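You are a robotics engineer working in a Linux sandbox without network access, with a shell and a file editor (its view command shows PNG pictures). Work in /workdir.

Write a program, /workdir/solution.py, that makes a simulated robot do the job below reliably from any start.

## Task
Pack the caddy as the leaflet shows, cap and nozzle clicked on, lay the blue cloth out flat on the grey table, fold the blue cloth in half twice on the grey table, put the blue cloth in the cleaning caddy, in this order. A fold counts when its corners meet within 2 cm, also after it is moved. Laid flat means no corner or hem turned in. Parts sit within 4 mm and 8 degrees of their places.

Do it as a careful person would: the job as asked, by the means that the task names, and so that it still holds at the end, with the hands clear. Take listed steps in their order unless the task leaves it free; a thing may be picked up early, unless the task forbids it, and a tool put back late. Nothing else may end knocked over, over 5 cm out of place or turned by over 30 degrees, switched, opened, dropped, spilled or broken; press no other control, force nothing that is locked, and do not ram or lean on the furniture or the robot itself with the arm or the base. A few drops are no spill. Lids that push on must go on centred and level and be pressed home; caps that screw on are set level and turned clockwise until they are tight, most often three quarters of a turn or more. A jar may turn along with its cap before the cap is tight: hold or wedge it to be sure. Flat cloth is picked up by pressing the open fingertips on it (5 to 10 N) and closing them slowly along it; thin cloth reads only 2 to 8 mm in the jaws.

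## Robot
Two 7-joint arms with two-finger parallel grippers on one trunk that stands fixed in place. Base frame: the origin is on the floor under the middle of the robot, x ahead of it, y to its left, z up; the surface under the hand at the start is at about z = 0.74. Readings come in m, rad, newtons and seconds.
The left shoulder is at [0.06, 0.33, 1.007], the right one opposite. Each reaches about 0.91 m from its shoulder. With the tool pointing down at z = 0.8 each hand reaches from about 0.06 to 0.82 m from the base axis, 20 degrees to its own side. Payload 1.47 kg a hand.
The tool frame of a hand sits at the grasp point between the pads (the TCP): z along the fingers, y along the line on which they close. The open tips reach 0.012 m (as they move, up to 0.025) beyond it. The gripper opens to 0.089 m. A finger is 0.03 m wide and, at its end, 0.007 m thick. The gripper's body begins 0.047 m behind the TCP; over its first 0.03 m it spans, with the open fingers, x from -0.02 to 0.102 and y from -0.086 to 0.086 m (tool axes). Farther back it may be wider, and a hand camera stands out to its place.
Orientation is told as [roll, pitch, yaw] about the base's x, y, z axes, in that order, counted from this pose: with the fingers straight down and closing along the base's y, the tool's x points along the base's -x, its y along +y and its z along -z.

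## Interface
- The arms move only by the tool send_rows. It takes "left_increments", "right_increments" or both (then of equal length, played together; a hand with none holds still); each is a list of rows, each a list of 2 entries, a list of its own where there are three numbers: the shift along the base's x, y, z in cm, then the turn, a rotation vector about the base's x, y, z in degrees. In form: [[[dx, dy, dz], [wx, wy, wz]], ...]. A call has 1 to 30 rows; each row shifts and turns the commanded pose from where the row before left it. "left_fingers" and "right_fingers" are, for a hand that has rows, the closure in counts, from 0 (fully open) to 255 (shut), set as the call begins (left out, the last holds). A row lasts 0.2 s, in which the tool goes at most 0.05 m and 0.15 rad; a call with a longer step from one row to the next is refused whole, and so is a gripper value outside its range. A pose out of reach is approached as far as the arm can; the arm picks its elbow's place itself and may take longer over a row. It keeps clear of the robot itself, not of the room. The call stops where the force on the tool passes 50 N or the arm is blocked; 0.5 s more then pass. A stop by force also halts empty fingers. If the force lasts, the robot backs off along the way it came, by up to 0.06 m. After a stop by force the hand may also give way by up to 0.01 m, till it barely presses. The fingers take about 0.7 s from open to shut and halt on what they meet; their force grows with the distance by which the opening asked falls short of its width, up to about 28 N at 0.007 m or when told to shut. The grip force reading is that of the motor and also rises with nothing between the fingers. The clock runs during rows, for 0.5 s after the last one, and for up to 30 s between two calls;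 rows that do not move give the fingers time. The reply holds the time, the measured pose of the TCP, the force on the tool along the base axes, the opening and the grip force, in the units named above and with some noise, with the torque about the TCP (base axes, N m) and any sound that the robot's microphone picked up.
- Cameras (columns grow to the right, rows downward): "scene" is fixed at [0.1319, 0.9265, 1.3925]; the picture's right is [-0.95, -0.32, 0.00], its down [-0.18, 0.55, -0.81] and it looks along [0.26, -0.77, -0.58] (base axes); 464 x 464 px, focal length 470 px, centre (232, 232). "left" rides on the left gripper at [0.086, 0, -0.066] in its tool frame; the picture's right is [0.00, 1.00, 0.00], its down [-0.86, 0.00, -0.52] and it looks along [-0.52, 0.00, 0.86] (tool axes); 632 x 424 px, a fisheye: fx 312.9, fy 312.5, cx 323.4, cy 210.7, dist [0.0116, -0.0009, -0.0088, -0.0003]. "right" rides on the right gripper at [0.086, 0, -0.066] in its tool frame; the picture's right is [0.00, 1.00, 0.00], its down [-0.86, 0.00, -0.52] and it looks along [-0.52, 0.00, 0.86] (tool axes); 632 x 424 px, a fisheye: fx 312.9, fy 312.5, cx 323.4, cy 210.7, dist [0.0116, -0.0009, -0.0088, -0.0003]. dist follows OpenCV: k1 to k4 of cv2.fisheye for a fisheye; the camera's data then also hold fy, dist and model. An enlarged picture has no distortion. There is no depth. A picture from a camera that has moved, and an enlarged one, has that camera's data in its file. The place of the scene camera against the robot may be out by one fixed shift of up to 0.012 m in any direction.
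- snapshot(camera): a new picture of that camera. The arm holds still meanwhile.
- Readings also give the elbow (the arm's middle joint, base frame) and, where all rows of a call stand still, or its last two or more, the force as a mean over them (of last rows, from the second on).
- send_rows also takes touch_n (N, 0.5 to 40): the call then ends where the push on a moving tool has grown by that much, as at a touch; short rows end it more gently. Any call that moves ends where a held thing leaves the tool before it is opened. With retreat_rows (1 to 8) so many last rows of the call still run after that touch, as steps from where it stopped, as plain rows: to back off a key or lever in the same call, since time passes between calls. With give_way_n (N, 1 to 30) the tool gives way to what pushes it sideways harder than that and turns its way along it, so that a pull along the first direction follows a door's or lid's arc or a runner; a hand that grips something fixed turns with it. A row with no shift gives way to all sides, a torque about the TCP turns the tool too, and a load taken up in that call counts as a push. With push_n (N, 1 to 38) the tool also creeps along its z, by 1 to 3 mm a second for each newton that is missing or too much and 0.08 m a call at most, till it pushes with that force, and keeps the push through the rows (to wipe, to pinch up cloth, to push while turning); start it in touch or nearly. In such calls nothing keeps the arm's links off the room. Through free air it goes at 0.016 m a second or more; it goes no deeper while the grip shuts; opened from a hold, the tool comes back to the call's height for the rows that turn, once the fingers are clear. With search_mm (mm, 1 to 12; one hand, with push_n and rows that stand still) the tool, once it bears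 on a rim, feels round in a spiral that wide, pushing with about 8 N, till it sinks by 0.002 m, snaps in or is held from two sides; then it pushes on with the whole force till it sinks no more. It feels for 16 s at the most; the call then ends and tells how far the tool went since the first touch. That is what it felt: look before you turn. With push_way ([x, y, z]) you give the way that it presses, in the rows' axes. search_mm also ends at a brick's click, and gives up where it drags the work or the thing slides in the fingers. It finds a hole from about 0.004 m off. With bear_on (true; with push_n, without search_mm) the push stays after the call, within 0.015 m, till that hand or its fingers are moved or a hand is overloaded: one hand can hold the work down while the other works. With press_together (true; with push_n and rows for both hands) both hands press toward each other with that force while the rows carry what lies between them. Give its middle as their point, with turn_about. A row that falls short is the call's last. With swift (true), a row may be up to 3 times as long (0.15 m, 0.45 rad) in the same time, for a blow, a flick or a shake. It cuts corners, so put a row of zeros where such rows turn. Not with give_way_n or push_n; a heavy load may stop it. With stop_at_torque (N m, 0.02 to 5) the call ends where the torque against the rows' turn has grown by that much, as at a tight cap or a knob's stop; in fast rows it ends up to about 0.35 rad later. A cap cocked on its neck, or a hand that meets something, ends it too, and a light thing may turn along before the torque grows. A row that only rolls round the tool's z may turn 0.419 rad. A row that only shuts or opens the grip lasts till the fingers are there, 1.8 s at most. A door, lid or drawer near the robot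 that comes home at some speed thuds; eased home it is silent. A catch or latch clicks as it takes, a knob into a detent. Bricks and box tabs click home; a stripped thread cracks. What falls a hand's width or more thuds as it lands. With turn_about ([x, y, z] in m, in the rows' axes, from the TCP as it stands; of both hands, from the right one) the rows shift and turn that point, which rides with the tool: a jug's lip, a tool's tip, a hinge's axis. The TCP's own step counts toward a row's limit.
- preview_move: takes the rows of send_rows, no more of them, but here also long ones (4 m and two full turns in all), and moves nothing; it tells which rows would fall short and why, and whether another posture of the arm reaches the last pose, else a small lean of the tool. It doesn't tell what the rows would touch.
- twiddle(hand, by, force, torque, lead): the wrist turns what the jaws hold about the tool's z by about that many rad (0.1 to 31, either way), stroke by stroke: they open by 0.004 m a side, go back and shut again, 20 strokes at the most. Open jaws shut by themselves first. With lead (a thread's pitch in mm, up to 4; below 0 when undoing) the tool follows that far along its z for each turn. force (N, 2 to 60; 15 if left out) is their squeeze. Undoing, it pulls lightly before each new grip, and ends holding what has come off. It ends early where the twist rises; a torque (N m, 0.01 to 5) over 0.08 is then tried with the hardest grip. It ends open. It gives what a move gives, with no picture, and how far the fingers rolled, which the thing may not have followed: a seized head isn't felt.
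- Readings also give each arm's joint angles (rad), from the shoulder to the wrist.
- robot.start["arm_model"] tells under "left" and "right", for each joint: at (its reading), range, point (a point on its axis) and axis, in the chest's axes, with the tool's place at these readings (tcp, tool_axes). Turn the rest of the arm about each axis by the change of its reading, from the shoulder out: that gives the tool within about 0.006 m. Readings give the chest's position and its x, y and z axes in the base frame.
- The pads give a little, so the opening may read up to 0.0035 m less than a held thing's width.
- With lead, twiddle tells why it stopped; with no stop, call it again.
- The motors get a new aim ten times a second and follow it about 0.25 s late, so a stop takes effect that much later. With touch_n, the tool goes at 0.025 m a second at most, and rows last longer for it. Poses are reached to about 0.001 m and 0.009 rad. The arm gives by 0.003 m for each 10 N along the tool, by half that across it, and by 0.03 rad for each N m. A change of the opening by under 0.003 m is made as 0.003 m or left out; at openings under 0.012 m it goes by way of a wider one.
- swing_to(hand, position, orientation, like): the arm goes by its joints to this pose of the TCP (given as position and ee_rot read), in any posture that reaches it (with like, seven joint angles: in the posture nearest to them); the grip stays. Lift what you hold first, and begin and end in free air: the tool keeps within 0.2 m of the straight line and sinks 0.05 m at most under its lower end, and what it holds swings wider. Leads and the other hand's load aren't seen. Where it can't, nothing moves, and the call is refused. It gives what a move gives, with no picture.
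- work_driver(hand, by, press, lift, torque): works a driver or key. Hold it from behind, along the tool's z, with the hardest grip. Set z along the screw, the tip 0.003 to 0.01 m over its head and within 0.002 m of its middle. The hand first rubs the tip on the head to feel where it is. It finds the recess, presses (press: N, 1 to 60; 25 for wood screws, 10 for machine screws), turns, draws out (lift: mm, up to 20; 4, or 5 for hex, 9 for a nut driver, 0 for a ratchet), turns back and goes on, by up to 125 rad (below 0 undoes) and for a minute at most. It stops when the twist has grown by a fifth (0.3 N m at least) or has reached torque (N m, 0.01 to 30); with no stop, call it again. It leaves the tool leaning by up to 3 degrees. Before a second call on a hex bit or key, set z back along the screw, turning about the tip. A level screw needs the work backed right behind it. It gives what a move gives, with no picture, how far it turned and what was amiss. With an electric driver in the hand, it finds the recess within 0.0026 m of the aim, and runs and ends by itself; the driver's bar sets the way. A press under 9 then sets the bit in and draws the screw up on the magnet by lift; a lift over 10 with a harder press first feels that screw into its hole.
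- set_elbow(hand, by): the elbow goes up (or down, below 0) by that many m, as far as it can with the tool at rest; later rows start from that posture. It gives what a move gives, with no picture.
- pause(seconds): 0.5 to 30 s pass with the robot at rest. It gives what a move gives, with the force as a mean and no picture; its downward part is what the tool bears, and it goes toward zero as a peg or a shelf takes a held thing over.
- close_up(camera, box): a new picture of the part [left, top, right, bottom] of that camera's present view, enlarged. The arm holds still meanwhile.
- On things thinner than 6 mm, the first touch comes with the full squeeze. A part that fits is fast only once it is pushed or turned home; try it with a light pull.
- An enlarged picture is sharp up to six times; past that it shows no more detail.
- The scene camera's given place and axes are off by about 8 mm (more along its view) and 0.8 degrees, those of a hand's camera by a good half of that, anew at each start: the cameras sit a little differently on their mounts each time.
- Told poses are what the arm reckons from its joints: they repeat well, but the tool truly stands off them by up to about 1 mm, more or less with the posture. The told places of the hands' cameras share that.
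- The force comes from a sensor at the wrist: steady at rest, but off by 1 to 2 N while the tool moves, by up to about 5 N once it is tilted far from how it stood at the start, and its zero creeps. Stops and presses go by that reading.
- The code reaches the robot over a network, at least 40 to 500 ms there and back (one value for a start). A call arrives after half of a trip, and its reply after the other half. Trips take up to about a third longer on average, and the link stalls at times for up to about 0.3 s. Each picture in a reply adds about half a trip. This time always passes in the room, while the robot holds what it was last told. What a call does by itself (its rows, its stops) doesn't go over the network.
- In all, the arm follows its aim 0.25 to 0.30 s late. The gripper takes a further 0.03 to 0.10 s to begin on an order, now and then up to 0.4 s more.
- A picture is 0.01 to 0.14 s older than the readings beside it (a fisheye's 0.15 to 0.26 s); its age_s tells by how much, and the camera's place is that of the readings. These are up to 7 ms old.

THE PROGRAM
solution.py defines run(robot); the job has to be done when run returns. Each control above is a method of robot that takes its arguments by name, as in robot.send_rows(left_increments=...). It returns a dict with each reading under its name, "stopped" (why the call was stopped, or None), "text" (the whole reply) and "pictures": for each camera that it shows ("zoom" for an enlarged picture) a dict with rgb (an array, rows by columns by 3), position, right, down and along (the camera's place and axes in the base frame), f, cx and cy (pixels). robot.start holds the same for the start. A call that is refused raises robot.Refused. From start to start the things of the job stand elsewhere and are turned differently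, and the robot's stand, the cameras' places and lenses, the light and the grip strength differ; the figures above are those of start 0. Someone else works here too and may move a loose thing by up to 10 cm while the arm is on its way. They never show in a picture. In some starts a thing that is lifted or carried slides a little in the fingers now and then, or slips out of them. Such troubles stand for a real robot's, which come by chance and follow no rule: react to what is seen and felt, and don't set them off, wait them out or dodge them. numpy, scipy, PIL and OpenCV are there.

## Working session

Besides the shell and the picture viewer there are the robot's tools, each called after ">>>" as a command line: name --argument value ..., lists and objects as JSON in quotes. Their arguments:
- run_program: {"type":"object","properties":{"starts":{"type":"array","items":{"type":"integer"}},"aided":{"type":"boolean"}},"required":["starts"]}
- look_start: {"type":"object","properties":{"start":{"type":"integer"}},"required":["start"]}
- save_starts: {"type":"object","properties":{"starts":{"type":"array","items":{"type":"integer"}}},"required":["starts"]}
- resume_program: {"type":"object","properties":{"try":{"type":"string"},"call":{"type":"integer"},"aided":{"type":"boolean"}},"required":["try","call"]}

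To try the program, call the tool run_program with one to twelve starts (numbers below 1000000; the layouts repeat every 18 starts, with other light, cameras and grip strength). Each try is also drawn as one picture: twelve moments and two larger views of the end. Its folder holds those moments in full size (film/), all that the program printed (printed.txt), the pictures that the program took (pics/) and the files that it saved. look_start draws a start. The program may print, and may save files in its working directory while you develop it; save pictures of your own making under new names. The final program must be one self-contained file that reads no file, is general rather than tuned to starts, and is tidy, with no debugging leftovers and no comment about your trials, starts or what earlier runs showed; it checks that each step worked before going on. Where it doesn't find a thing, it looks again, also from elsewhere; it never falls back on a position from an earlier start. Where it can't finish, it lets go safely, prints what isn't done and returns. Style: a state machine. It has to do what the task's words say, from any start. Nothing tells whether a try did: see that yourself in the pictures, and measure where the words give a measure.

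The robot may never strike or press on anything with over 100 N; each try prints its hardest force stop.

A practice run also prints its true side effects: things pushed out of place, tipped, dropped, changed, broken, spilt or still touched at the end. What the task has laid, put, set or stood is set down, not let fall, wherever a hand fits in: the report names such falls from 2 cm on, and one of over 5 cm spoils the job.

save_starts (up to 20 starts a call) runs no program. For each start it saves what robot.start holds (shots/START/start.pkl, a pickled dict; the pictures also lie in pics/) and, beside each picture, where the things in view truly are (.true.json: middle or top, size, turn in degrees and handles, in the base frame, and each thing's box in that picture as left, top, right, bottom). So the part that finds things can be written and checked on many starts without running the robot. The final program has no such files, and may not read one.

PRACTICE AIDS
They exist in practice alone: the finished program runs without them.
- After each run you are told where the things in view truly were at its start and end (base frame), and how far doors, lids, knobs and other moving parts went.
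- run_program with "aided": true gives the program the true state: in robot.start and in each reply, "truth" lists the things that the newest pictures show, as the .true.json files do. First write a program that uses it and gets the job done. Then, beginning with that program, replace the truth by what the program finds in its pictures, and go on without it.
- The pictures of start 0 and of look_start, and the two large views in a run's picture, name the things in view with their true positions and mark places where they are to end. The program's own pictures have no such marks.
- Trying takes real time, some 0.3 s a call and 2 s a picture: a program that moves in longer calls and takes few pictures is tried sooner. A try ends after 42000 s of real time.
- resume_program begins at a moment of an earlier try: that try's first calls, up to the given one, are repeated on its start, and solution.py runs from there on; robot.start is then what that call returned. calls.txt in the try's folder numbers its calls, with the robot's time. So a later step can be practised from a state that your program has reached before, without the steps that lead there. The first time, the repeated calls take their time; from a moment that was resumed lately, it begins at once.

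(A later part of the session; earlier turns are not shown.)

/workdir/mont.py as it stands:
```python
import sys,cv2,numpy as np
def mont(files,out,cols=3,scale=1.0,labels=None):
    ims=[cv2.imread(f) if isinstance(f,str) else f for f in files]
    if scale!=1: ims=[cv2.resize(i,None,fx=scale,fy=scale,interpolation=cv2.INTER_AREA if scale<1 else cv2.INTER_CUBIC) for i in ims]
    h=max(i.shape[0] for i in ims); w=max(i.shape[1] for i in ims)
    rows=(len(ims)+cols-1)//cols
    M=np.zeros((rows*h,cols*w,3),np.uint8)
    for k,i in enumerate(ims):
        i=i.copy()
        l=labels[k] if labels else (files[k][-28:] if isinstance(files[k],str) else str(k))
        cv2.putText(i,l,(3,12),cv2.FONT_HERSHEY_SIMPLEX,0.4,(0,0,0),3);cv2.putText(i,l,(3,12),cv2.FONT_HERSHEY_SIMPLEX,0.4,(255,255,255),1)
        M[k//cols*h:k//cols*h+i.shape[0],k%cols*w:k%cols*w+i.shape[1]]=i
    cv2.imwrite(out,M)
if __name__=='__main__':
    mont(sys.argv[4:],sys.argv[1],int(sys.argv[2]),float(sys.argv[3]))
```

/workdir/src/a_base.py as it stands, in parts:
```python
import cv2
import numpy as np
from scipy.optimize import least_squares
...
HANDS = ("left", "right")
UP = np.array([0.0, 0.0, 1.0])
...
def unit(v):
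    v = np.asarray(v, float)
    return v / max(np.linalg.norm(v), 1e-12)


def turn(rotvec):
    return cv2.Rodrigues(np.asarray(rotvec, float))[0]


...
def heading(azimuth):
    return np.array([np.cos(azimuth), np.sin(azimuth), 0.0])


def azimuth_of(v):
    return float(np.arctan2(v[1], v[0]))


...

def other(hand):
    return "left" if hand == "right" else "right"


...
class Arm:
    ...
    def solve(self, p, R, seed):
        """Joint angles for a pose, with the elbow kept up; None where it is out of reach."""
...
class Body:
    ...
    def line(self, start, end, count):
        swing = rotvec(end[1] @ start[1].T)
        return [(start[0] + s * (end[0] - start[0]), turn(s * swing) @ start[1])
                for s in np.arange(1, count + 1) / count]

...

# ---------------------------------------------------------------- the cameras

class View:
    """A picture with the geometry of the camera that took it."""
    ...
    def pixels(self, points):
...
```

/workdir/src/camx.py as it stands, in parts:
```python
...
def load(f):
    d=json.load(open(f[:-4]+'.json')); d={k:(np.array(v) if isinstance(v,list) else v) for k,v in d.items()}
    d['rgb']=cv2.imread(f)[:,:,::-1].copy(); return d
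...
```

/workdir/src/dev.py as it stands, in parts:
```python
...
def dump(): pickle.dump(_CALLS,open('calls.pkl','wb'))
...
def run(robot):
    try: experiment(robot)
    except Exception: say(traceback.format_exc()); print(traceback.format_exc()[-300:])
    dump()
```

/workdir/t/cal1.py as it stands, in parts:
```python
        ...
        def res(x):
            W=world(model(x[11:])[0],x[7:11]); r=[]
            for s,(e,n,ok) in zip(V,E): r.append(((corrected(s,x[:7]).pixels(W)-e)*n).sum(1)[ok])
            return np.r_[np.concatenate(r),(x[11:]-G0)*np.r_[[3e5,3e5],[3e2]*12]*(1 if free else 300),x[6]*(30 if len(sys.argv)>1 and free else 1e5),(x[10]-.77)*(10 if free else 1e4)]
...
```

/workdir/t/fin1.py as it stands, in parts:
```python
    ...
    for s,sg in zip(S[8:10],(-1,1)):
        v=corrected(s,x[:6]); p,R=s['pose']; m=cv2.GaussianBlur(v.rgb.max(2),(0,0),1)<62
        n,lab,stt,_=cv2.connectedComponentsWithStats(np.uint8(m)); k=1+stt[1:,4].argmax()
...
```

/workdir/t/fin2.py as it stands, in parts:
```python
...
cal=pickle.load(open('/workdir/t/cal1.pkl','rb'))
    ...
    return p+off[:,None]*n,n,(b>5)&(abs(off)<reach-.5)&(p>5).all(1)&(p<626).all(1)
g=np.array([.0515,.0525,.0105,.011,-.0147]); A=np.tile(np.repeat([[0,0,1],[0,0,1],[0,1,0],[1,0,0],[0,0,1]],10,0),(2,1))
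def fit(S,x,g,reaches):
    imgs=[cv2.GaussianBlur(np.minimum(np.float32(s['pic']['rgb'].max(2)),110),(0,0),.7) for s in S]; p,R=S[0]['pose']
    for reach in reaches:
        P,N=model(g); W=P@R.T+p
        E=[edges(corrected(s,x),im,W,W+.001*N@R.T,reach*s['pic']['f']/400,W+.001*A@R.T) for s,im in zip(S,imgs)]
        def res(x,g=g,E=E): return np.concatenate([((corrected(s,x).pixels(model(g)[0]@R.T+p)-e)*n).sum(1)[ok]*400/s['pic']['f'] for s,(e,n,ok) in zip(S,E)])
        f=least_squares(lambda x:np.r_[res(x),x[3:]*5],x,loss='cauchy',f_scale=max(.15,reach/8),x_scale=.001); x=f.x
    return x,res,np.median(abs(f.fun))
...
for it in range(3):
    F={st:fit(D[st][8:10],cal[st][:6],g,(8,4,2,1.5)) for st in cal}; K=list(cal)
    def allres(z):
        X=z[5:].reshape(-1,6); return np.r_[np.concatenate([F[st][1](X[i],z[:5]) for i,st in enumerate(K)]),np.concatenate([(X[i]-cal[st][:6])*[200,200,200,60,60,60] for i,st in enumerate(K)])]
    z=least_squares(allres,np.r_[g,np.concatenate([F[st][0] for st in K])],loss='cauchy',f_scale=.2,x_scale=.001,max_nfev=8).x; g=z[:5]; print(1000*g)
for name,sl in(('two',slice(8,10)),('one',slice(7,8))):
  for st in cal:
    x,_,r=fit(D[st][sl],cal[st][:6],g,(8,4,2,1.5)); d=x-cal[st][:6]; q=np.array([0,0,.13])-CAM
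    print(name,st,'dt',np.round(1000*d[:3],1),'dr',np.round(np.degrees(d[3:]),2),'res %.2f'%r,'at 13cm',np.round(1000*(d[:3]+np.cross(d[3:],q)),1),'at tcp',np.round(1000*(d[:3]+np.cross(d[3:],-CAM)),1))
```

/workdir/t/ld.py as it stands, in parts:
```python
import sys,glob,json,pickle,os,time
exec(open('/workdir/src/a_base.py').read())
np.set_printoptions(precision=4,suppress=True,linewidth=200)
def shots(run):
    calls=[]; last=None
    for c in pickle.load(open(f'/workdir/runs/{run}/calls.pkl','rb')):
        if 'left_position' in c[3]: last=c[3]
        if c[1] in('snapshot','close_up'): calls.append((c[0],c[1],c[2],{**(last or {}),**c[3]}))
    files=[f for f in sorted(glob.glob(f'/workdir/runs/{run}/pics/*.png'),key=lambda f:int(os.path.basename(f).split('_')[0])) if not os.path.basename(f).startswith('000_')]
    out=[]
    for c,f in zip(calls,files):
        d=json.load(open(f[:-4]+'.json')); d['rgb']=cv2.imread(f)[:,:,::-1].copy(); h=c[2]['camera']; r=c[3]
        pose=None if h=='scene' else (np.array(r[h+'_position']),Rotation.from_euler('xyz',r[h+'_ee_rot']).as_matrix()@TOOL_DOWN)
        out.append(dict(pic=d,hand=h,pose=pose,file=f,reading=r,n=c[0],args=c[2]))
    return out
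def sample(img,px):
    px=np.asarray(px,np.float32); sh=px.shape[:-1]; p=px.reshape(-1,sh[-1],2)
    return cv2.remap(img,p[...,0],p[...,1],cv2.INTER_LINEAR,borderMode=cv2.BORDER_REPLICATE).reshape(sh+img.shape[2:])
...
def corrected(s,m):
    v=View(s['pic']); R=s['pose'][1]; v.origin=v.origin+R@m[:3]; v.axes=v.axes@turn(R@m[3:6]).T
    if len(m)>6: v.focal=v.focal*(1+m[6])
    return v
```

```bash
cd /workdir; sed -i 's/np.minimum(np.float32(s\[.pic.\]\[.rgb.\].max(2)),110)/np.float32(s["pic"]["rgb"].max(2))/' t/fin2.py; python3 - <<'E'
s=open('/workdir/t/fin2.py').read()
s=s.replace("(((corrected","(((corrected").replace("corrected(s,x)","corrected(s,x[:6])").replace("*n).sum(1)[ok]*400/s['pic']['f']","*n).sum(1)[ok]*400/s['pic']['f']+x[6]*100")
s=s.replace("np.r_[res(x),x[3:]*5]","np.r_[res(x),x[3:6]*PW,x[6]*20]").replace("cal[st][:6],g,","np.r_[cal[st][:6],0],g,").replace("reshape(-1,6)","reshape(-1,7)").replace("(X[i]-cal[st][:6])*[200,200,200,60,60,60]","(X[i]-np.r_[cal[st][:6],0])*[200,200,200,60,60,60,100]")
s=s.replace("d=x-cal[st][:6]","d=x[:6]-cal[st][:6]").replace("'res %.2f'%r","'res %.2f b %.2f'%(r,100*x[6])").replace("g=np.array([.0515","PW=5;g=np.array([.0515").replace("for name,sl in(('two',slice(8,10)),('one',slice(7,8))):","for name,sl,PW in(('two',slice(8,10),5),('one',slice(7,8),5),('one',slice(7,8),40)):")
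open('/workdir/t/fin2.py','w').write(s)
E
python3 t/fin2.py
```

```text
[ 51.5954  52.6286  11.0406  11.8057 -15.1875]
[ 51.6652  52.7595  11.0778  11.7576 -15.1192]
[ 51.7337  52.8322  11.0616  11.6672 -15.057 ]
two 1 dt [1.  1.2 1.1] dr [ 0.42 -0.81  0.4 ] res 0.08 b -0.16 at 13cm [-1.7 -0.8 -0.1] at tcp [ 0.1  0.1 -0.1]
two 2 dt [-0.   1.1  0.3] dr [0.39 0.05 0.2 ] res 0.07 b -0.08 at 13cm [ 0.1 -0.6  0.4] at tcp [0.  0.3 0.4]
two 4 dt [-0.3  1.1 -0.5] dr [0.21 0.62 0.33] res 0.05 b -0.02 at 13cm [ 1.8 -0.2  0.4] at tcp [0.4 0.3 0.4]
two 5 dt [-0.   0.9 -0.5] dr [0.26 0.47 0.16] res 0.05 b -0.11 at 13cm [ 1.6 -0.2  0.2] at tcp [0.5 0.4 0.2]
two 6 dt [-0.2 -1.9  0.4] dr [-0.27  0.01 -0.27] res 0.13 b 0.25 at 13cm [-0.1 -0.6  0.5] at tcp [-0.2 -1.2  0.5]
two 8 dt [-0.2  0.5 -0.5] dr [0.16 0.55 0.09] res 0.06 b 0.02 at 13cm [ 1.6 -0.2  0.3] at tcp [0.4 0.2 0.3]
two 9 dt [-1.2 -0.9  0.1] dr [-0.3   0.5  -0.08] res 0.06 b 0.01 at 13cm [0.5 0.3 0.9] at tcp [-0.7 -0.4  0.9]
two 10 dt [1.5 2.5 0.9] dr [ 0.68 -0.49  1.39] res 0.21 b 0.30 at 13cm [-0.2 -2.   0.2] at tcp [ 0.9 -0.4  0.2]
two 11 dt [ 1.1  0.2 -0. ] dr [ 0.08 -0.2   0.14] res 0.05 b -0.11 at 13cm [ 0.4 -0.3 -0.3] at tcp [ 0.9 -0.1 -0.3]
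two 12 dt [-1.5  1.4  0.1] dr [0.05 0.63 1.05] res 0.06 b -0.06 at 13cm [ 0.7 -0.4  1.1] at tcp [-0.8 -0.2  1.1]
two 14 dt [-1.  -1.  -0.7] dr [-0.46  0.25 -0.21] res 0.11 b 0.12 at 13cm [-0.1  0.9 -0.3] at tcp [-0.7 -0.1 -0.3]
two 16 dt [-0.5  0.7  0.5] dr [0.2  0.06 0.32] res 0.09 b -0.06 at 13cm [-0.3 -0.4  0.6] at tcp [-0.4 -0.   0.6]
one 1 dt [1.1 1.2 1.2] dr [ 0.44 -0.98  0.36] res 0.11 b -0.29 at 13cm [-2.2 -0.8 -0.2] at tcp [ 0.   0.2 -0.2]
one 2 dt [-0.   1.   0.4] dr [ 0.36 -0.01  0.17] res 0.09 b -0.19 at 13cm [-0.1 -0.4  0.4] at tcp [-0.   0.4  0.4]
one 4 dt [-0.2  1.  -0.3] dr [0.13 0.45 0.29] res 0.13 b -0.18 at 13cm [1.4 0.1 0.4] at tcp [0.3 0.4 0.4]
one 5 dt [ 0.   0.8 -0.4] dr [0.19 0.39 0.1 ] res 0.08 b -0.43 at 13cm [ 1.4 -0.   0.2] at tcp [0.5 0.4 0.2]
one 6 dt [-0.2 -2.3  0.5] dr [-0.38 -0.06 -0.44] res 0.11 b 0.06 at 13cm [-0.4 -0.3  0.4] at tcp [-0.2 -1.2  0.4]
one 8 dt [-0.3  0.4 -0.5] dr [0.08 0.56 0.04] res 0.08 b -0.06 at 13cm [1.6 0.  0.3] at tcp [0.3 0.2 0.3]
one 9 dt [-1.2 -0.9  0. ] dr [-0.34  0.52 -0.07] res 0.06 b -0.10 at 13cm [0.6 0.4 0.8] at tcp [-0.6 -0.4  0.8]
one 10 dt [1.6 2.5 1. ] dr [ 0.66 -0.6   1.38] res 0.13 b 0.19 at 13cm [-0.4 -1.8  0.1] at tcp [ 0.9 -0.3  0.1]
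one 11 dt [ 1.1  0.1 -0. ] dr [ 0.02 -0.21  0.07] res 0.08 b -0.21 at 13cm [ 0.3 -0.1 -0.3] at tcp [ 0.8 -0.1 -0.3]
one 12 dt [-1.5  1.4  0.2] dr [0.01 0.59 1.04] res 0.07 b -0.07 at 13cm [ 0.5 -0.2  1.1] at tcp [-0.8 -0.2  1.1]
one 14 dt [-1.1 -1.1 -0.8] dr [-0.53  0.29 -0.28] res 0.13 b 0.01 at 13cm [-0.1  1.1 -0.3] at tcp [-0.7 -0.1 -0.3]
one 16 dt [-0.3  0.3  0.6] dr [ 0.05 -0.12  0.16] res 0.09 b -0.12 at 13cm [-0.7 -0.1  0.4] at tcp [-0.4 -0.   0.4]
one 1 dt [1.1 1.2 1.2] dr [ 0.43 -0.92  0.34] res 0.11 b -0.29 at 13cm [-2.1 -0.8 -0.2] at tcp [ 0.   0.2 -0.2]
one 2 dt [-0.   1.   0.4] dr [ 0.35 -0.02  0.17] res 0.09 b -0.20 at 13cm [-0.1 -0.4  0.4] at tcp [-0.   0.4  0.4]
one 4 dt [-0.2  0.9 -0.3] dr [0.12 0.44 0.28] res 0.14 b -0.17 at 13cm [1.3 0.1 0.4] at tcp [0.3 0.4 0.4]
one 5 dt [-0.   0.8 -0.4] dr [0.2  0.41 0.12] res 0.09 b -0.41 at 13cm [ 1.4 -0.   0.2] at tcp [0.5 0.4 0.2]
one 6 dt [-0.1 -2.2  0.5] dr [-0.36 -0.08 -0.42] res 0.12 b 0.08 at 13cm [-0.4 -0.4  0.4] at tcp [-0.2 -1.2  0.4]
one 8 dt [-0.3  0.3 -0.5] dr [0.08 0.5  0.04] res 0.08 b -0.07 at 13cm [1.5 0.  0.3] at tcp [0.3 0.2 0.3]
one 9 dt [-1.2 -0.9  0.1] dr [-0.34  0.51 -0.07] res 0.07 b -0.09 at 13cm [0.5 0.4 0.8] at tcp [-0.6 -0.4  0.8]
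one 10 dt [-0.3  0.5 -1.5] dr [0.06 1.03 0.84] res 0.10 b -0.03 at 13cm [ 3.2 -0.9  0.1] at tcp [ 0.9 -0.8  0.1]
one 11 dt [ 1.1  0.  -0. ] dr [ 0.01 -0.21  0.06] res 0.10 b -0.21 at 13cm [ 0.3 -0.1 -0.3] at tcp [ 0.8 -0.1 -0.3]
one 12 dt [-1.5  1.4  0.2] dr [0.   0.61 1.03] res 0.08 b -0.06 at 13cm [ 0.6 -0.2  1.1] at tcp [-0.8 -0.2  1.1]
one 14 dt [-1.  -1.1 -0.7] dr [-0.53  0.25 -0.28] res 0.13 b 0.01 at 13cm [-0.1  1.1 -0.3] at tcp [-0.7 -0.1 -0.3]
one 16 dt [-0.3  0.3  0.6] dr [ 0.07 -0.11  0.18] res 0.10 b -0.12 at 13cm [-0.7 -0.2  0.4] at tcp [-0.4 -0.   0.4]
```

```bash
cd /workdir
cat > t/pv.py <<'E'
exec(open('/workdir/t/ld.py').read())
import subprocess
names=['screen spray','air blower','spray cap','blower nozzle','keyboard brush']
def partviews(st):
    S=shots(f'020_start{st}')[10:]; out={n:[] for n in names}; k=-1
    for s in S:
        if s['hand']=='right': k+=1
        else: out[names[k]].append(s)
    return out
if __name__=='__main__':
    F=[]
    for a in sys.argv[1:]:
        st,k,i=map(int,a.split(',')); F.append(partviews(st)[names[k]][i]['file'])
    subprocess.run(['python3','mont.py','v/a.png','4','0.6']+F)
E
python3 t/pv.py 1,0,0 10,0,1 2,0,1 11,1,0 9,1,1 14,1,1 2,2,0 9,2,0 9,2,1 1,3,0 9,3,1 6,4,1
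```

```text
(no output)
```

View /workdir/v/a.png

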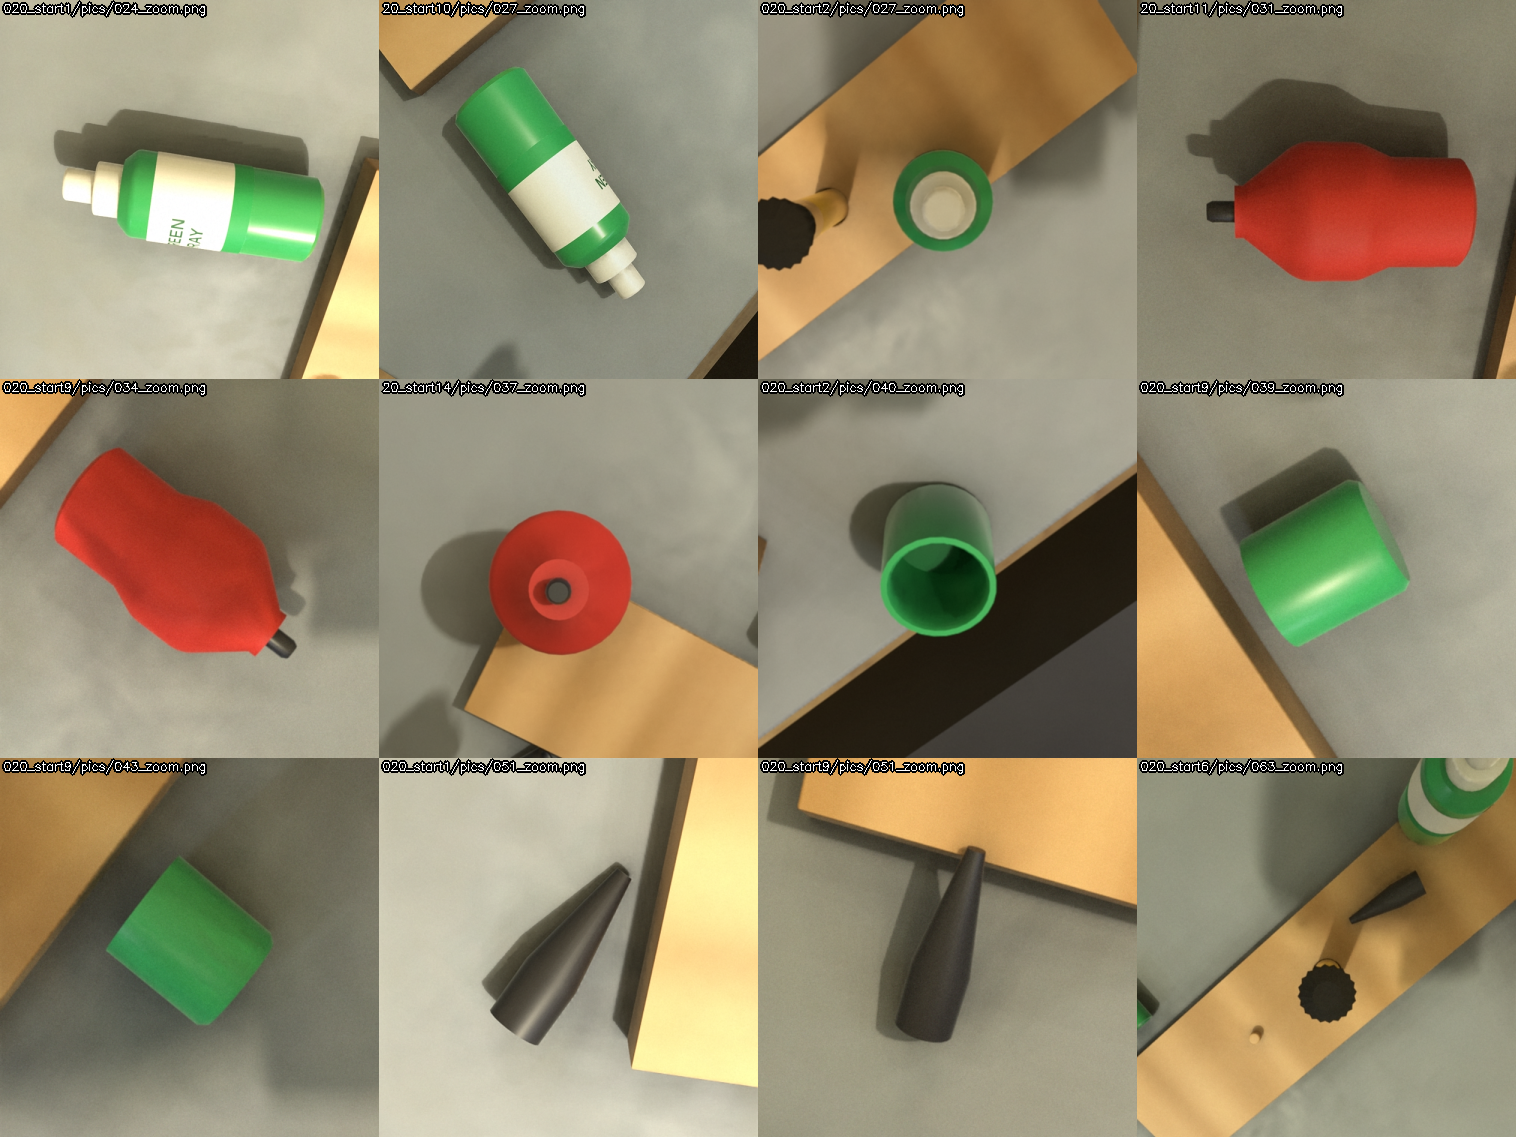

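```bash
cd /workdir; cat > t/col.py <<'E'
exec(open('/workdir/t/ld.py').read())
rows={}
for s in list(range(21))+[36,37,38]:
    r=pickle.load(open(f'shots/{s}/start.pkl','rb'))
    for h in HANDS:
        v=View(r['pictures'][h]); T=json.load(open(f'shots/{s}/pics/000_{h}.true.json'))['things']
        G=np.stack(np.meshgrid(np.arange(.25,.7,.02),np.arange(-.6,.45,.02)),-1).reshape(-1,2); px=v.pixels(np.c_[G,np.full(len(G),.74)]); px=px[(px>20).all(1)&(px<[612,260]).all(1)]
        c=sample(v.rgb,px[None])[0].astype(float); sat=1-c.min(1)/np.maximum(c.max(1),1); c=c[(sat<.25)&(c.max(1)>70)]; grey=np.median(c,0)
        rows.setdefault('grey',[]).append([*(grey/grey.mean()*100),grey.mean()])
        img=np.float32(v.rgb)/np.float32(grey); hsv=cv2.cvtColor(img,cv2.COLOR_RGB2HSV); img2=cv2.cvtColor(np.float32(v.rgb)/np.float32(grey.mean()),cv2.COLOR_RGB2HSV)
        rows.setdefault('table',[]).extend(cv2.cvtColor(np.float32(c/grey)[None],cv2.COLOR_RGB2HSV)[0].tolist())
        for t in T:
            if 'centre' not in t or 'box' not in t: continue
            b=t['box']; 
            if b[3]>270 or b[0]<30 or b[2]>600: continue
            p=hsv[b[1]:b[3],b[0]:b[2]].reshape(-1,3); n=t['name']
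            H=p[:,0]; H=np.where(H>320,H-360,H); p=np.c_[H,p[:,1:]]
            rng={'cleaning caddy':(20,60),'parts board':(15,55),'screen spray':(100,180),'spray cap':(100,180),'air blower':(-30,15),'blue cloth':(190,250),'keyboard brush':(38,60)}.get(n)
            if n=='blower nozzle': q=p[p[:,2]<np.percentile(p[:,2],15)]
            elif rng: q=p[(H>rng[0])&(H<rng[1])&(p[:,1]>(.2 if n!='keyboard brush' else .7))]
            else: continue
            if len(q)>10: rows.setdefault(n,[]).extend(q[np.random.choice(len(q),60)].tolist())
for n,a in rows.items():
    a=np.array(a); print(n,len(a),*[np.round(np.percentile(a[:,i],[1,10,50,90,99]),2) for i in range(a.shape[1])])
E
python3 t/col.py; python3 t/pv.py 1,4,0 2,4,0 9,4,0 12,4,0 ; python3 mont.py v/a.png 3 0.8 runs/020_start14/pics/0{22,23,24}_zoom.png $(python3 - <<'E'
exec(open('/workdir/t/pv.py').read().split("if __name__")[0])
print(*[partviews(s)['keyboard brush'][0]['file'] for s in(1,9,12)])
E
) 2>&1 | tail -1
```

```text
Traceback (most recent call last):
  File "/workdir/t/col.py", line 19, in <module>
    if n=='blower nozzle': q=p[p[:,2]<np.percentile(p[:,2],15)]
                                      ~~~~~~~~~~~~~^^^^^^^^^^^
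IndexError: index -1 is out of bounds for axis 0 with size 0
```

```bash
cd /workdir; sed -i "s/if b\[3\]>270 or/if b[1]<0 or b[3]-b[1]<2 or b[2]-b[0]<2 or b[3]>270 or/" t/col.py; python3 t/col.py;  python3 t/pv.py 1,4,0 2,4,0 9,4,0 12,4,0
```

```text
grey 48 [101.44 102.67 105.21 109.12 111.13] [102.74 102.96 104.18 105.24 105.53] [85.75 87.43 90.39 92.42 94.89] [121.26 128.8  141.75 155.43 181.6 ]
table 24448 [  5.02  36.84 180.   255.62 347.19] [0.   0.01 0.02 0.06 0.24] [0.57 0.71 1.01 1.14 1.24]
screen spray 1260 [103.29 119.93 135.78 143.24 151.83] [0.21 0.29 0.53 0.61 0.64] [0.34 0.64 0.88 1.15 1.38]
keyboard brush 1380 [38.15 38.85 41.27 43.93 45.4 ] [0.7  0.75 0.82 0.86 0.88] [0.68 0.86 1.11 1.26 1.45]
spray cap 1200 [103.32 120.31 135.67 139.95 145.35] [0.23 0.37 0.57 0.62 0.87] [0.2  0.53 1.01 1.21 1.33]
blower nozzle 1260 [-30.38  10.96  31.96  44.83 298.52] [0.03 0.06 0.17 0.43 0.75] [0.12 0.22 0.31 0.39 0.46]
blue cloth 2160 [214.34 215.42 216.99 220.13 223.27] [0.24 0.39 0.59 0.65 0.69] [0.49 0.89 1.19 1.36 1.5 ]
parts board 480 [27.22 30.52 32.5  35.08 44.69] [0.22 0.39 0.51 0.57 0.82] [0.29 0.74 1.23 1.4  1.52]
air blower 960 [-0.32  2.61  4.49  6.82 12.33] [0.26 0.54 0.75 0.78 0.81] [0.38 0.68 1.05 1.38 1.53]
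cleaning caddy 480 [30.78 33.54 35.69 37.81 39.44] [0.23 0.29 0.32 0.38 0.51] [0.41 0.66 1.16 1.34 1.42]
```

View /workdir/v/a.png

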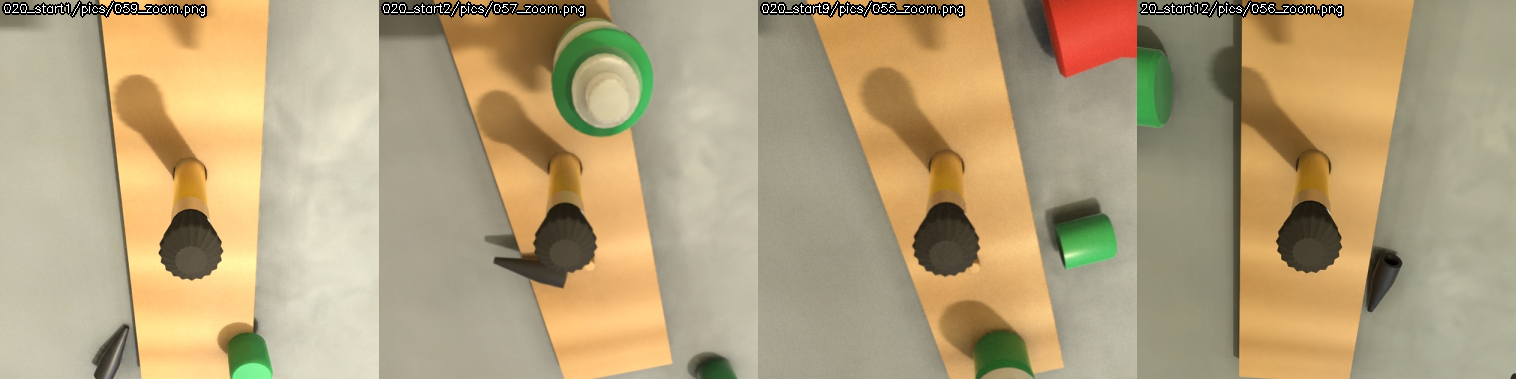

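```bash
cd /workdir; cp src/a_base.py src/a_old.py; python3 - <<'E'
s=open('/workdir/src/a_base.py').read()
i=s.index('# ---------------------------------------------------------------- the cameras')
open('/workdir/src/a_base.py','w').write(s[:i].rstrip()+'\n')
E
cat > src/b_sight.py <<'E'


# ---------------------------------------------------------------- the cameras

class View:
    """A picture with the geometry of the camera that took it; the grey table reads 1 in each colour."""

    def __init__(self, picture, tool=None, mount=np.zeros(6), grey=np.ones(3)):
        self.rgb = cv2.GaussianBlur(np.float32(picture["rgb"]), (0, 0), 0.7) / np.float32(grey)
        self.origin = np.array(picture["position"], float)
        self.axes = np.array([picture["right"], picture["down"], picture["along"]], float)
        self.centre = np.array([picture["cx"], picture["cy"]], float)
        self.focal = np.array([picture["f"], picture.get("fy", picture["f"])], float)
        self.fisheye = np.array(picture["dist"], float) if picture.get("model") == "fisheye" else None
        self.size = np.array(self.rgb.shape[1::-1])
        self.tool = tool
        if tool is not None:
            self.origin = self.origin + tool[1] @ mount[:3]
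            self.axes = self.axes @ turn(tool[1] @ mount[3:]).T

    def bend(self, theta):
        return theta * np.polyval(np.r_[self.fisheye[::-1], 1.0], theta ** 2)

    def pixels(self, points):
        q = (np.asarray(points, float) - self.origin) @ self.axes.T
        if self.fisheye is None:
            flat = q[..., :2] / np.maximum(q[..., 2:], 1e-3)
        else:
            radius = np.maximum(np.linalg.norm(q[..., :2], axis=-1, keepdims=True), 1e-9)
            flat = q[..., :2] / radius * self.bend(np.minimum(np.arctan2(radius, q[..., 2:]), 1.45))
        return self.centre + self.focal * flat

    def rays(self, pixels):
        flat = (np.asarray(pixels, float) - self.centre) / self.focal
        if self.fisheye is not None:
            radius = np.maximum(np.linalg.norm(flat, axis=-1, keepdims=True), 1e-9)
            theta = radius.copy()
            for _ in range(4):
                theta += radius - self.bend(theta)
            flat = flat / radius * np.tan(np.minimum(theta, 1.5))
        return unit(np.concatenate([flat, np.ones_like(flat[..., :1])], axis=-1) @ self.axes)

    def on_level(self, pixels, z):
        rays = self.rays(pixels)
        return self.origin + rays * ((z - self.origin[2]) / np.minimum(rays[..., 2:], -1e-3))

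    def sample(self, image, points):
        """The image's values where the points appear; not a number outside the picture."""
        pixels = np.float32(self.pixels(points))
        grid = pixels.reshape(-1, pixels.shape[-2], 2)
        values = cv2.remap(np.float32(image), grid[..., 0], grid[..., 1], cv2.INTER_LINEAR,
                           borderMode=cv2.BORDER_CONSTANT, borderValue=[np.nan] * 4)
        return values.reshape(pixels.shape[:-1] + image.shape[2:])

    def grain(self, point):
        """The width of a pixel at that point."""
        return float(np.linalg.norm(point - self.origin) / self.focal[0])

    @cached_property
    def hsv(self):
        return cv2.cvtColor(self.rgb, cv2.COLOR_RGB2HSV)

    def coloured(self, name):
        (low, high), (pale, strong) = COLOURS[name]
        hue, saturation, value = cv2.split(self.hsv)
        return ((hue - low) % 360 < high - low) & (saturation > pale) & (saturation < strong) & (value > 0.15)

    def finger_mask(self, gap):
        """Where the hand's own fingers and body stand in the picture."""
        mask = np.zeros(self.rgb.shape[:2], np.uint8)
        if self.tool is None:
            return mask > 0
        tip, inner = tip_length(gap), gap / 2
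        boxes = [((inner, inner + 0.009), (tip - 0.042, tip)), ((inner, inner + 0.036), (tip - 0.075, tip - 0.04))]
        for side, (ys, zs) in product((-1, 1), boxes):
            corners = np.array(list(product((-0.016, 0.016), side * np.array(ys), zs)))
            pixels = self.pixels(self.tool[0] + corners @ self.tool[1].T)
            cv2.fillConvexPoly(mask, cv2.convexHull(np.int32(np.clip(pixels, -5000, 5000))), 1)
        return mask > 0


COLOURS = {"green": ((110, 158), (0.27, 1.1)), "red": ((-12, 14), (0.5, 1.1)), "blue": ((203, 235), (0.3, 1.1)),
           "tan": ((27, 46), (0.2, 0.44)), "wood": ((22, 42), (0.4, 0.72)), "yellow": ((37, 52), (0.72, 1.1))}


def table_grey(view):
    """The colour that the bare table has in a picture taken from above it."""
    rgb = view.rgb[40:260, 120:-120].reshape(-1, 3)
    plain = rgb[(rgb.min(1) > 0.74 * rgb.max(1)) & (rgb.max(1) > 60)]
    chroma = plain / plain.sum(1, keepdims=True)
    off = np.linalg.norm(chroma - np.median(chroma, 0), axis=1)
    return np.median(plain[off <= np.median(off)], 0)


def across_view(view, points, tangents, outward):
    """Normals of edges as the camera sees them, to the side of outward."""
    normals = unit(np.cross(tangents, points - view.origin))
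    return normals * np.sign((normals * outward).sum(-1, keepdims=True))


def edge_offsets(view, image, points, normals, reach):
    """How far along each normal the image falls most steeply, and by how much over three pixels."""
    grain = view.grain(points.mean(0))
    count = int(np.clip(2 * reach / grain, 8, 60))
    steps = np.linspace(-reach, reach, count + 1)
    probes = points[:, None] + steps[:, None] * normals[:, None]
    half = max(1.5 * grain, reach / count) * normals[:, None]
    fall = np.nan_to_num(view.sample(image, probes - half) - view.sample(image, probes + half))
    best = (fall * (1 - 0.4 * (steps / reach) ** 2)).argmax(1)
    rows, inner = np.arange(len(points)), np.clip(best, 1, count - 1)
    before, peak, after = fall[rows, inner - 1], fall[rows, inner], fall[rows, inner + 1]
    fine = np.clip((before - after) / np.minimum(2 * (before - 2 * peak + after), -1e-6), -1, 1)
    return steps[inner] + fine * (steps[1] - steps[0]), np.where(best == inner, peak, 0.0)


def edge_equations(view, image, points, normals, pivot, reach, contrast=0.06):
    """Linear equations for the shift and turn that take a model's edges onto the picture's."""
    offsets, fall = edge_offsets(view, image, points, normals, reach)
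    rays = unit(points + offsets[:, None] * normals - view.origin)
    planes = unit(normals - (normals * rays).sum(1, keepdims=True) * rays)
    rows = np.c_[planes, np.cross(points - pivot, planes)]
    return rows, ((view.origin - points) * planes).sum(1), np.clip(fall / contrast - 1, 0, 1)


def robust_solution(rows, misses, trust, scale, prior_rows, prior_misses):
    """Least squares that sets far misses aside; the priors are in units of their own spread."""
    step = np.zeros(rows.shape[1])
    for width in (4, 2, 1, 1, 1):
        weights = trust / (1 + ((misses - rows @ step) / (width * scale)) ** 2) ** 2 / (3 * scale) ** 2
        step = np.linalg.solve(rows.T @ (weights[:, None] * rows) + prior_rows.T @ prior_rows,
                               rows.T @ (weights * misses) + prior_rows.T @ prior_misses)
    return step, float((trust * (np.abs(misses - rows @ step) < 2 * scale)).mean())


def finger_edges():
    """Points on the open fingers' outline in the tool frame, with the edges' directions and outsides."""
    edges = [((15, 51.7, -3), (15, 51.7, 8), (0, 1, 0)), ((15, 52.8, -26), (15, 52.8, -8), (0, 1, 0)),
             ((15, 47, 11.1), (15, 50.2, 11.1), (0, 0, 1)), ((-11, 44.35, 11.7), (9, 44.35, 11.7), (0, 0, 1)),
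             ((-15.1, 44.35, -18), (-15.1, 44.35, 7), (-1, 0, 0))]
    rows = np.concatenate([np.c_[np.linspace(a, b, 10) / 1000, [np.subtract(b, a)] * 10, [n] * 10]
                           for a, b, n in edges])
    return np.split(np.r_[rows, rows * np.tile([1, -1, 1], 3)], 3, axis=1)


def rough_mount(view):
    """The camera's shift on its mount, from where the dark fingers stand in a whole picture."""
    p, R = view.tool
    points, tangents, outward = (a[::2] @ R.T for a in finger_edges())
    band = 0.0012 * across_view(view, p + points, tangents, outward)
    light = np.minimum(view.rgb.max(2), 0.6)
    shifts = np.array(list(product(np.arange(-0.018, 0.0181, 0.0015), repeat=3)))
    places = p + points - (shifts @ R.T)[:, None]
    contrast = np.nan_to_num(view.sample(light, places + band) - view.sample(light, places - band))
    return np.r_[shifts[np.minimum(contrast, 0.25).sum(1).argmax()], np.zeros(3)]


def fine_mount(pictures, tool, mount, grey):
    """The camera's shift and turn on its mount, from enlarged pictures of the open fingers."""
    p, R = tool
    points, tangents, outward = (a @ R.T for a in finger_edges())
    spread, blur, met = np.r_[[0.02] * 3, [0.012] * 3, 0.0001], 0.0, 0.0
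    for reach in (0.003, 0.002, 0.001, 0.0006, 0.0005):
        parts = []
        for picture in pictures:
            view = View(picture, tool, mount, grey)
            normals = across_view(view, p + points, tangents, outward)
            parts.append(edge_equations(view, -view.rgb.max(2), p + points, normals, view.origin, reach))
        rows, misses, trust = (np.concatenate(column) for column in zip(*parts))
        rows = np.c_[-rows[:, :3] @ R, -rows[:, 3:] @ R, np.ones(len(rows))]
        step, met = robust_solution(rows, misses - blur, trust, reach / 8, np.diag(1 / spread),
                                    -np.r_[mount, blur] / spread)
        mount, blur = mount + step[:6], blur + step[6]
    return mount, met * len(pictures)
E
python3 - <<'E'
s=open('/workdir/src/a_base.py').read()
s=s.replace("import cv2\n","from functools import cached_property\nfrom itertools import product\n\nimport cv2\n",1)
s=s.replace("    return v / max(np.linalg.norm(v), 1e-12)","    return v / np.maximum(np.linalg.norm(v, axis=-1, keepdims=True), 1e-12)")
s=s.replace("def other(hand):",'''def tip_length(gap):
    """How far the fingertips reach beyond the TCP at that opening."""
    return float(np.sqrt(0.055 ** 2 - (gap / 2 - 0.008) ** 2) - 0.0289)


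def other(hand):''')
open('/workdir/src/a_base.py','w').write(s)
s=open('/workdir/t/ld.py').read()
s=s.replace("exec(open('/workdir/src/a_base.py').read())","for _f in sorted(glob.glob('/workdir/src/[a-f]_*.py')):\n    if 'old' not in _f: exec(compile(open(_f).read(),_f,'exec'))")
s+='''
def calibrated(run,cache={}):
    S=shots(run); out={}
    for h in HANDS:
        own=[s for s in S if s['hand']==h]; grey=table_grey(View(own[0]['pic']))
        m0=rough_mount(View(own[0]['pic'],own[0]['pose'],grey=grey)); m,met=fine_mount([s['pic'] for s in own[3:5]],own[3]['pose'],m0,grey); out[h]=(m0,m,met,grey)
        for s in own: s['view']=View(s['pic'],s['pose'],m,grey)
    return S,out
'''
open('/workdir/t/ld.py','w').write(s)
E
python3 - <<'E'
exec(open('/workdir/t/ld.py').read())
print(tip_length(.0887),tip_length(0),tip_length(.03))
cal=pickle.load(open('/workdir/t/cal1.pkl','rb'))
for st in cal:
    t=time.time(); S,o=calibrated(f'020_start{st}')
    print(st,'%.1f'%(time.time()-t),*[(np.round(1000*m0[:3],1),np.round(1000*m[:3],1),np.round(np.degrees(m[3:]),2),round(met,2),np.round(g)) for m0,m,met,g in o.values()],np.round(1000*(o['right'][1]-cal[st][:6])[:3],1))
E
```

```text
0.01237562840224241 0.025515071441651164 0.025652726787943423
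1 1.4 (array([-1.5, -1.5,  3. ]), array([-1.9, -1. ,  2.5]), array([-0.29, -0.2 ,  0.28]), 0.96, array([208., 204., 181.], dtype=float32)) (array([-6. , -1.5, -4.5]), array([-6. , -2.1, -5.4]), array([-0.01,  0.31, -0.28]), 0.89, array([131., 129., 114.], dtype=float32)) [0.3 0.2 0.5]
2 1.3 (array([-1.5,  1.5,  0. ]), array([-2. , -0.2,  0.9]), array([-0.33, -0.52, -0.35]), 0.97, array([178., 173., 152.], dtype=float32)) (array([ 1.5, -1.5, -7.5]), array([ 1.5, -0.4, -8.4]), array([0.11, 0.21, 0.22]), 0.99, array([163., 164., 150.], dtype=float32)) [-0.   0.9  0.5]
4 1.3 (array([ 1.5,  0. , -4.5]), array([ 1.1, -0.9, -5.6]), array([0.08, 0.35, 0.23]), 1.0, array([142., 145., 127.], dtype=float32)) (array([ 1.5, -3. ,  6. ]), array([ 1.4, -3.6,  5.9]), array([-0.12,  0.08,  0.22]), 0.73, array([126., 128., 110.], dtype=float32)) [0.3 0.3 0.4]
5 1.3 (array([-1.5,  0. , -3. ]), array([-2.1, -0.9, -2.3]), array([ 0.42, -0.2 , -0.5 ]), 0.96, array([159., 159., 135.], dtype=float32)) (array([ 3. , -1.5,  1.5]), array([ 3.9, -1.2,  0.2]), array([0.19, 0.1 , 0.21]), 0.84, array([146., 150., 131.], dtype=float32)) [ 0.3  0.3 -0.1]
6 1.2 (array([10.5, -1.5, -3. ]), array([11.2, -1.4, -4.6]), array([-0.2 , -0.11,  0.11]), 0.78, array([165., 165., 142.], dtype=float32)) (array([ 1.5,  3. , -4.5]), array([ 2.5,  2. , -4.6]), array([ 0.09, -0.  , -0.09]), 0.79, array([155., 152., 130.], dtype=float32)) [-0.  -1.3  0.5]
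8 1.2 (array([ 0. ,  0. , -4.5]), array([ 0.5,  0.1, -5.8]), array([-0.21,  0.47,  0.14]), 1.0, array([146., 148., 136.], dtype=float32)) (array([ 0. , -3. ,  1.5]), array([-0.2, -3.5,  0.8]), array([ 0.21,  0.14, -0.02]), 0.84, array([139., 136., 123.], dtype=float32)) [-0.2  0.2 -0.3]
9 1.3 (array([-7.5,  0. ,  9. ]), array([-7.2, -1.2,  8.4]), array([ 0.01,  0.05, -0.57]), 0.76, array([157., 153., 131.], dtype=float32)) (array([3. , 1.5, 4.5]), array([3.7, 2.5, 3.5]), array([-0.16,  0.05,  0.39]), 0.82, array([157., 152., 132.], dtype=float32)) [-0.7  0.3  0.8]
10 1.3 (array([-4.5,  3. ,  4.5]), array([-4.6,  3. ,  3.7]), array([ 0.1 , -0.14, -0.02]), 0.88, array([129., 129., 112.], dtype=float32)) (array([ 1.5, -6. , -3. ]), array([ 1.1, -6.7, -2.3]), array([-0.1 , -0.09,  0.29]), 0.79, array([176., 169., 145.], dtype=float32)) [ 0.6 -0.5 -0.1]
11 1.2 (array([ 1.5, -3. ,  1.5]), array([ 2.4, -2.8, -0.1]), array([ 0.31,  0.08, -0.25]), 0.88, array([148., 143., 119.], dtype=float32)) (array([ 0. ,  0. , -1.5]), array([ 0.4,  0.1, -1.8]), array([ 0.59, -0.06, -0.17]), 0.92, array([153., 154., 132.], dtype=float32)) [ 1.   0.1 -0. ]
12 1.2 (array([-4.5,  6. ,  3. ]), array([-5.2,  5. ,  3.4]), array([-0.62,  0.07,  0.13]), 0.89, array([153., 151., 127.], dtype=float32)) (array([3. , 0. , 7.5]), array([ 2.7, -0.3,  5.6]), array([ 0.26,  0.39, -0.39]), 0.9, array([140., 144., 125.], dtype=float32)) [-1.3  1.4  0.5]
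14 1.2 (array([-1.5,  3. , -1.5]), array([-2.1,  2.3, -2. ]), array([-0.05,  0.42, -0.07]), 0.88, array([135., 133., 116.], dtype=float32)) (array([ 3. ,  4.5, -4.5]), array([ 3.5,  3.4, -4.9]), array([ 0.01, -0.08, -0.02]), 0.89, array([138., 139., 125.], dtype=float32)) [-0.4  0.4 -0.2]
16 1.2 (array([-1.5,  3. ,  3. ]), array([-1.9,  2.2,  2.3]), array([-0.48,  0.35,  0.23]), 0.88, array([136., 131., 114.], dtype=float32)) (array([-6. ,  6. , 13.5]), array([-6.7,  5.4, 13.7]), array([ 0.02,  0.02, -0.06]), 0.76, array([151., 149., 131.], dtype=float32)) [-0.4  0.6  0.7]
```

```bash
cd /workdir; cat >> t/ld.py <<'E'
NAMES=['screen spray','air blower','spray cap','blower nozzle','keyboard brush']
def partviews(S):
    out={n:[] for n in NAMES}; k=-1
    for s in S[10:]:
        if s['hand']=='right': k+=1
        else: out[NAMES[k]].append(s)
    return out
def load20(st):
    f=f'/workdir/t/c{st}.pkl'; S=shots(f'020_start{st}')
    if not os.path.exists(f): pickle.dump(calibrated(f'020_start{st}')[1],open(f,'wb'))
    o=pickle.load(open(f,'rb'))
    for s in S: s['view']=View(s['pic'],s['pose'],o[s['hand']][1],o[s['hand']][3])
    return S,pickle.load(open(f'/workdir/runs/020_start{st}/T.pkl','rb'))
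E
cat > t/prof.py <<'E'
exec(open('/workdir/t/ld.py').read())
tiles=[]
for st,k,i,L,Wd,sc in((1,0,0,62,24,6),(11,1,0,62,30,6),(9,2,1,20.67,18,18),(1,3,1,31,10,12),(9,4,0,62,16,6)):
    S,T=load20(st); v=partviews(S)[NAMES[k]][i]['view']; t=T[NAMES[k]]; c=np.array(t['centre'])
    if k==4: a=UP
    else:
        g=np.stack(np.meshgrid(np.arange(-.06,.06,.0005),np.arange(-.06,.06,.0005)),-1); P=c+np.dstack([g,0*g[...,0]])
        m=np.nan_to_num(v.sample(np.float32(v.coloured('green') if k in(0,2) else v.coloured('red') if k==1 else v.rgb.max(2)<.5),P))>.5
        if k>1: m&=np.hypot(g[...,0],g[...,1])<.026
        r=cv2.minAreaRect(np.float32(g[m]*1000)); w,e=np.linalg.eigh(np.cov(g[m].T)); a=np.r_[e[:,1],0]
        if k==2: a=heading(np.radians(r[2]+(0 if r[1][0]>r[1][1] else 90)))
        best=None
        for s in(1,-1):
            b=s*a*np.sin(np.radians(t['tilt']))+UP*np.cos(np.radians(t['tilt']))
            sk=np.mean((g[m]@(s*a[:2])))
            if best is None or sk<best[0]: best=(sk,b)
        a=best[1]
        print(NAMES[k],t['yaw'],np.degrees(azimuth_of(a)))
    w=unit(np.cross(a,c-v.origin)); U,W=np.meshgrid(np.arange(-L,L,1/sc)[:744],np.arange(-Wd,Wd,1/sc))
    im=np.uint8(np.clip(np.nan_to_num(v.sample(v.rgb,c+(U[...,None]*a+W[...,None]*w)/1000))*140,0,255))[:,:,::-1].copy(); h0=t['size'][2]*500
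    for h in range(0,int(2*h0)+5,5):
        x=int((h-h0+L)*sc); cv2.line(im,(x,0),(x,8),(255,0,0)); cv2.putText(im,str(h),(x-8,22),0,.35,(255,0,0)) if h%10==0 else 0
        for r in range(-25,26,5): cv2.circle(im,(x,int((r+Wd)*sc)),1,(255,255,0) if r else (255,0,255),-1)
    tiles.append(im)
A=np.vstack([tiles[0],tiles[1],tiles[4]]); Bq=np.vstack([tiles[2],tiles[3]]); H=max(len(A),len(Bq)); pad=lambda a:np.pad(a,((0,H-len(a)),(0,0),(0,0)))
cv2.imwrite('v/a.png',np.hstack([pad(A),pad(Bq)]))
E
python3 t/prof.py
```

```text
screen spray 4.0 94.31494133393947
air blower 2.0 102.02710708631048
spray cap -163.0 107.52556800842285
blower nozzle 98.0 -40.369100165922525
```

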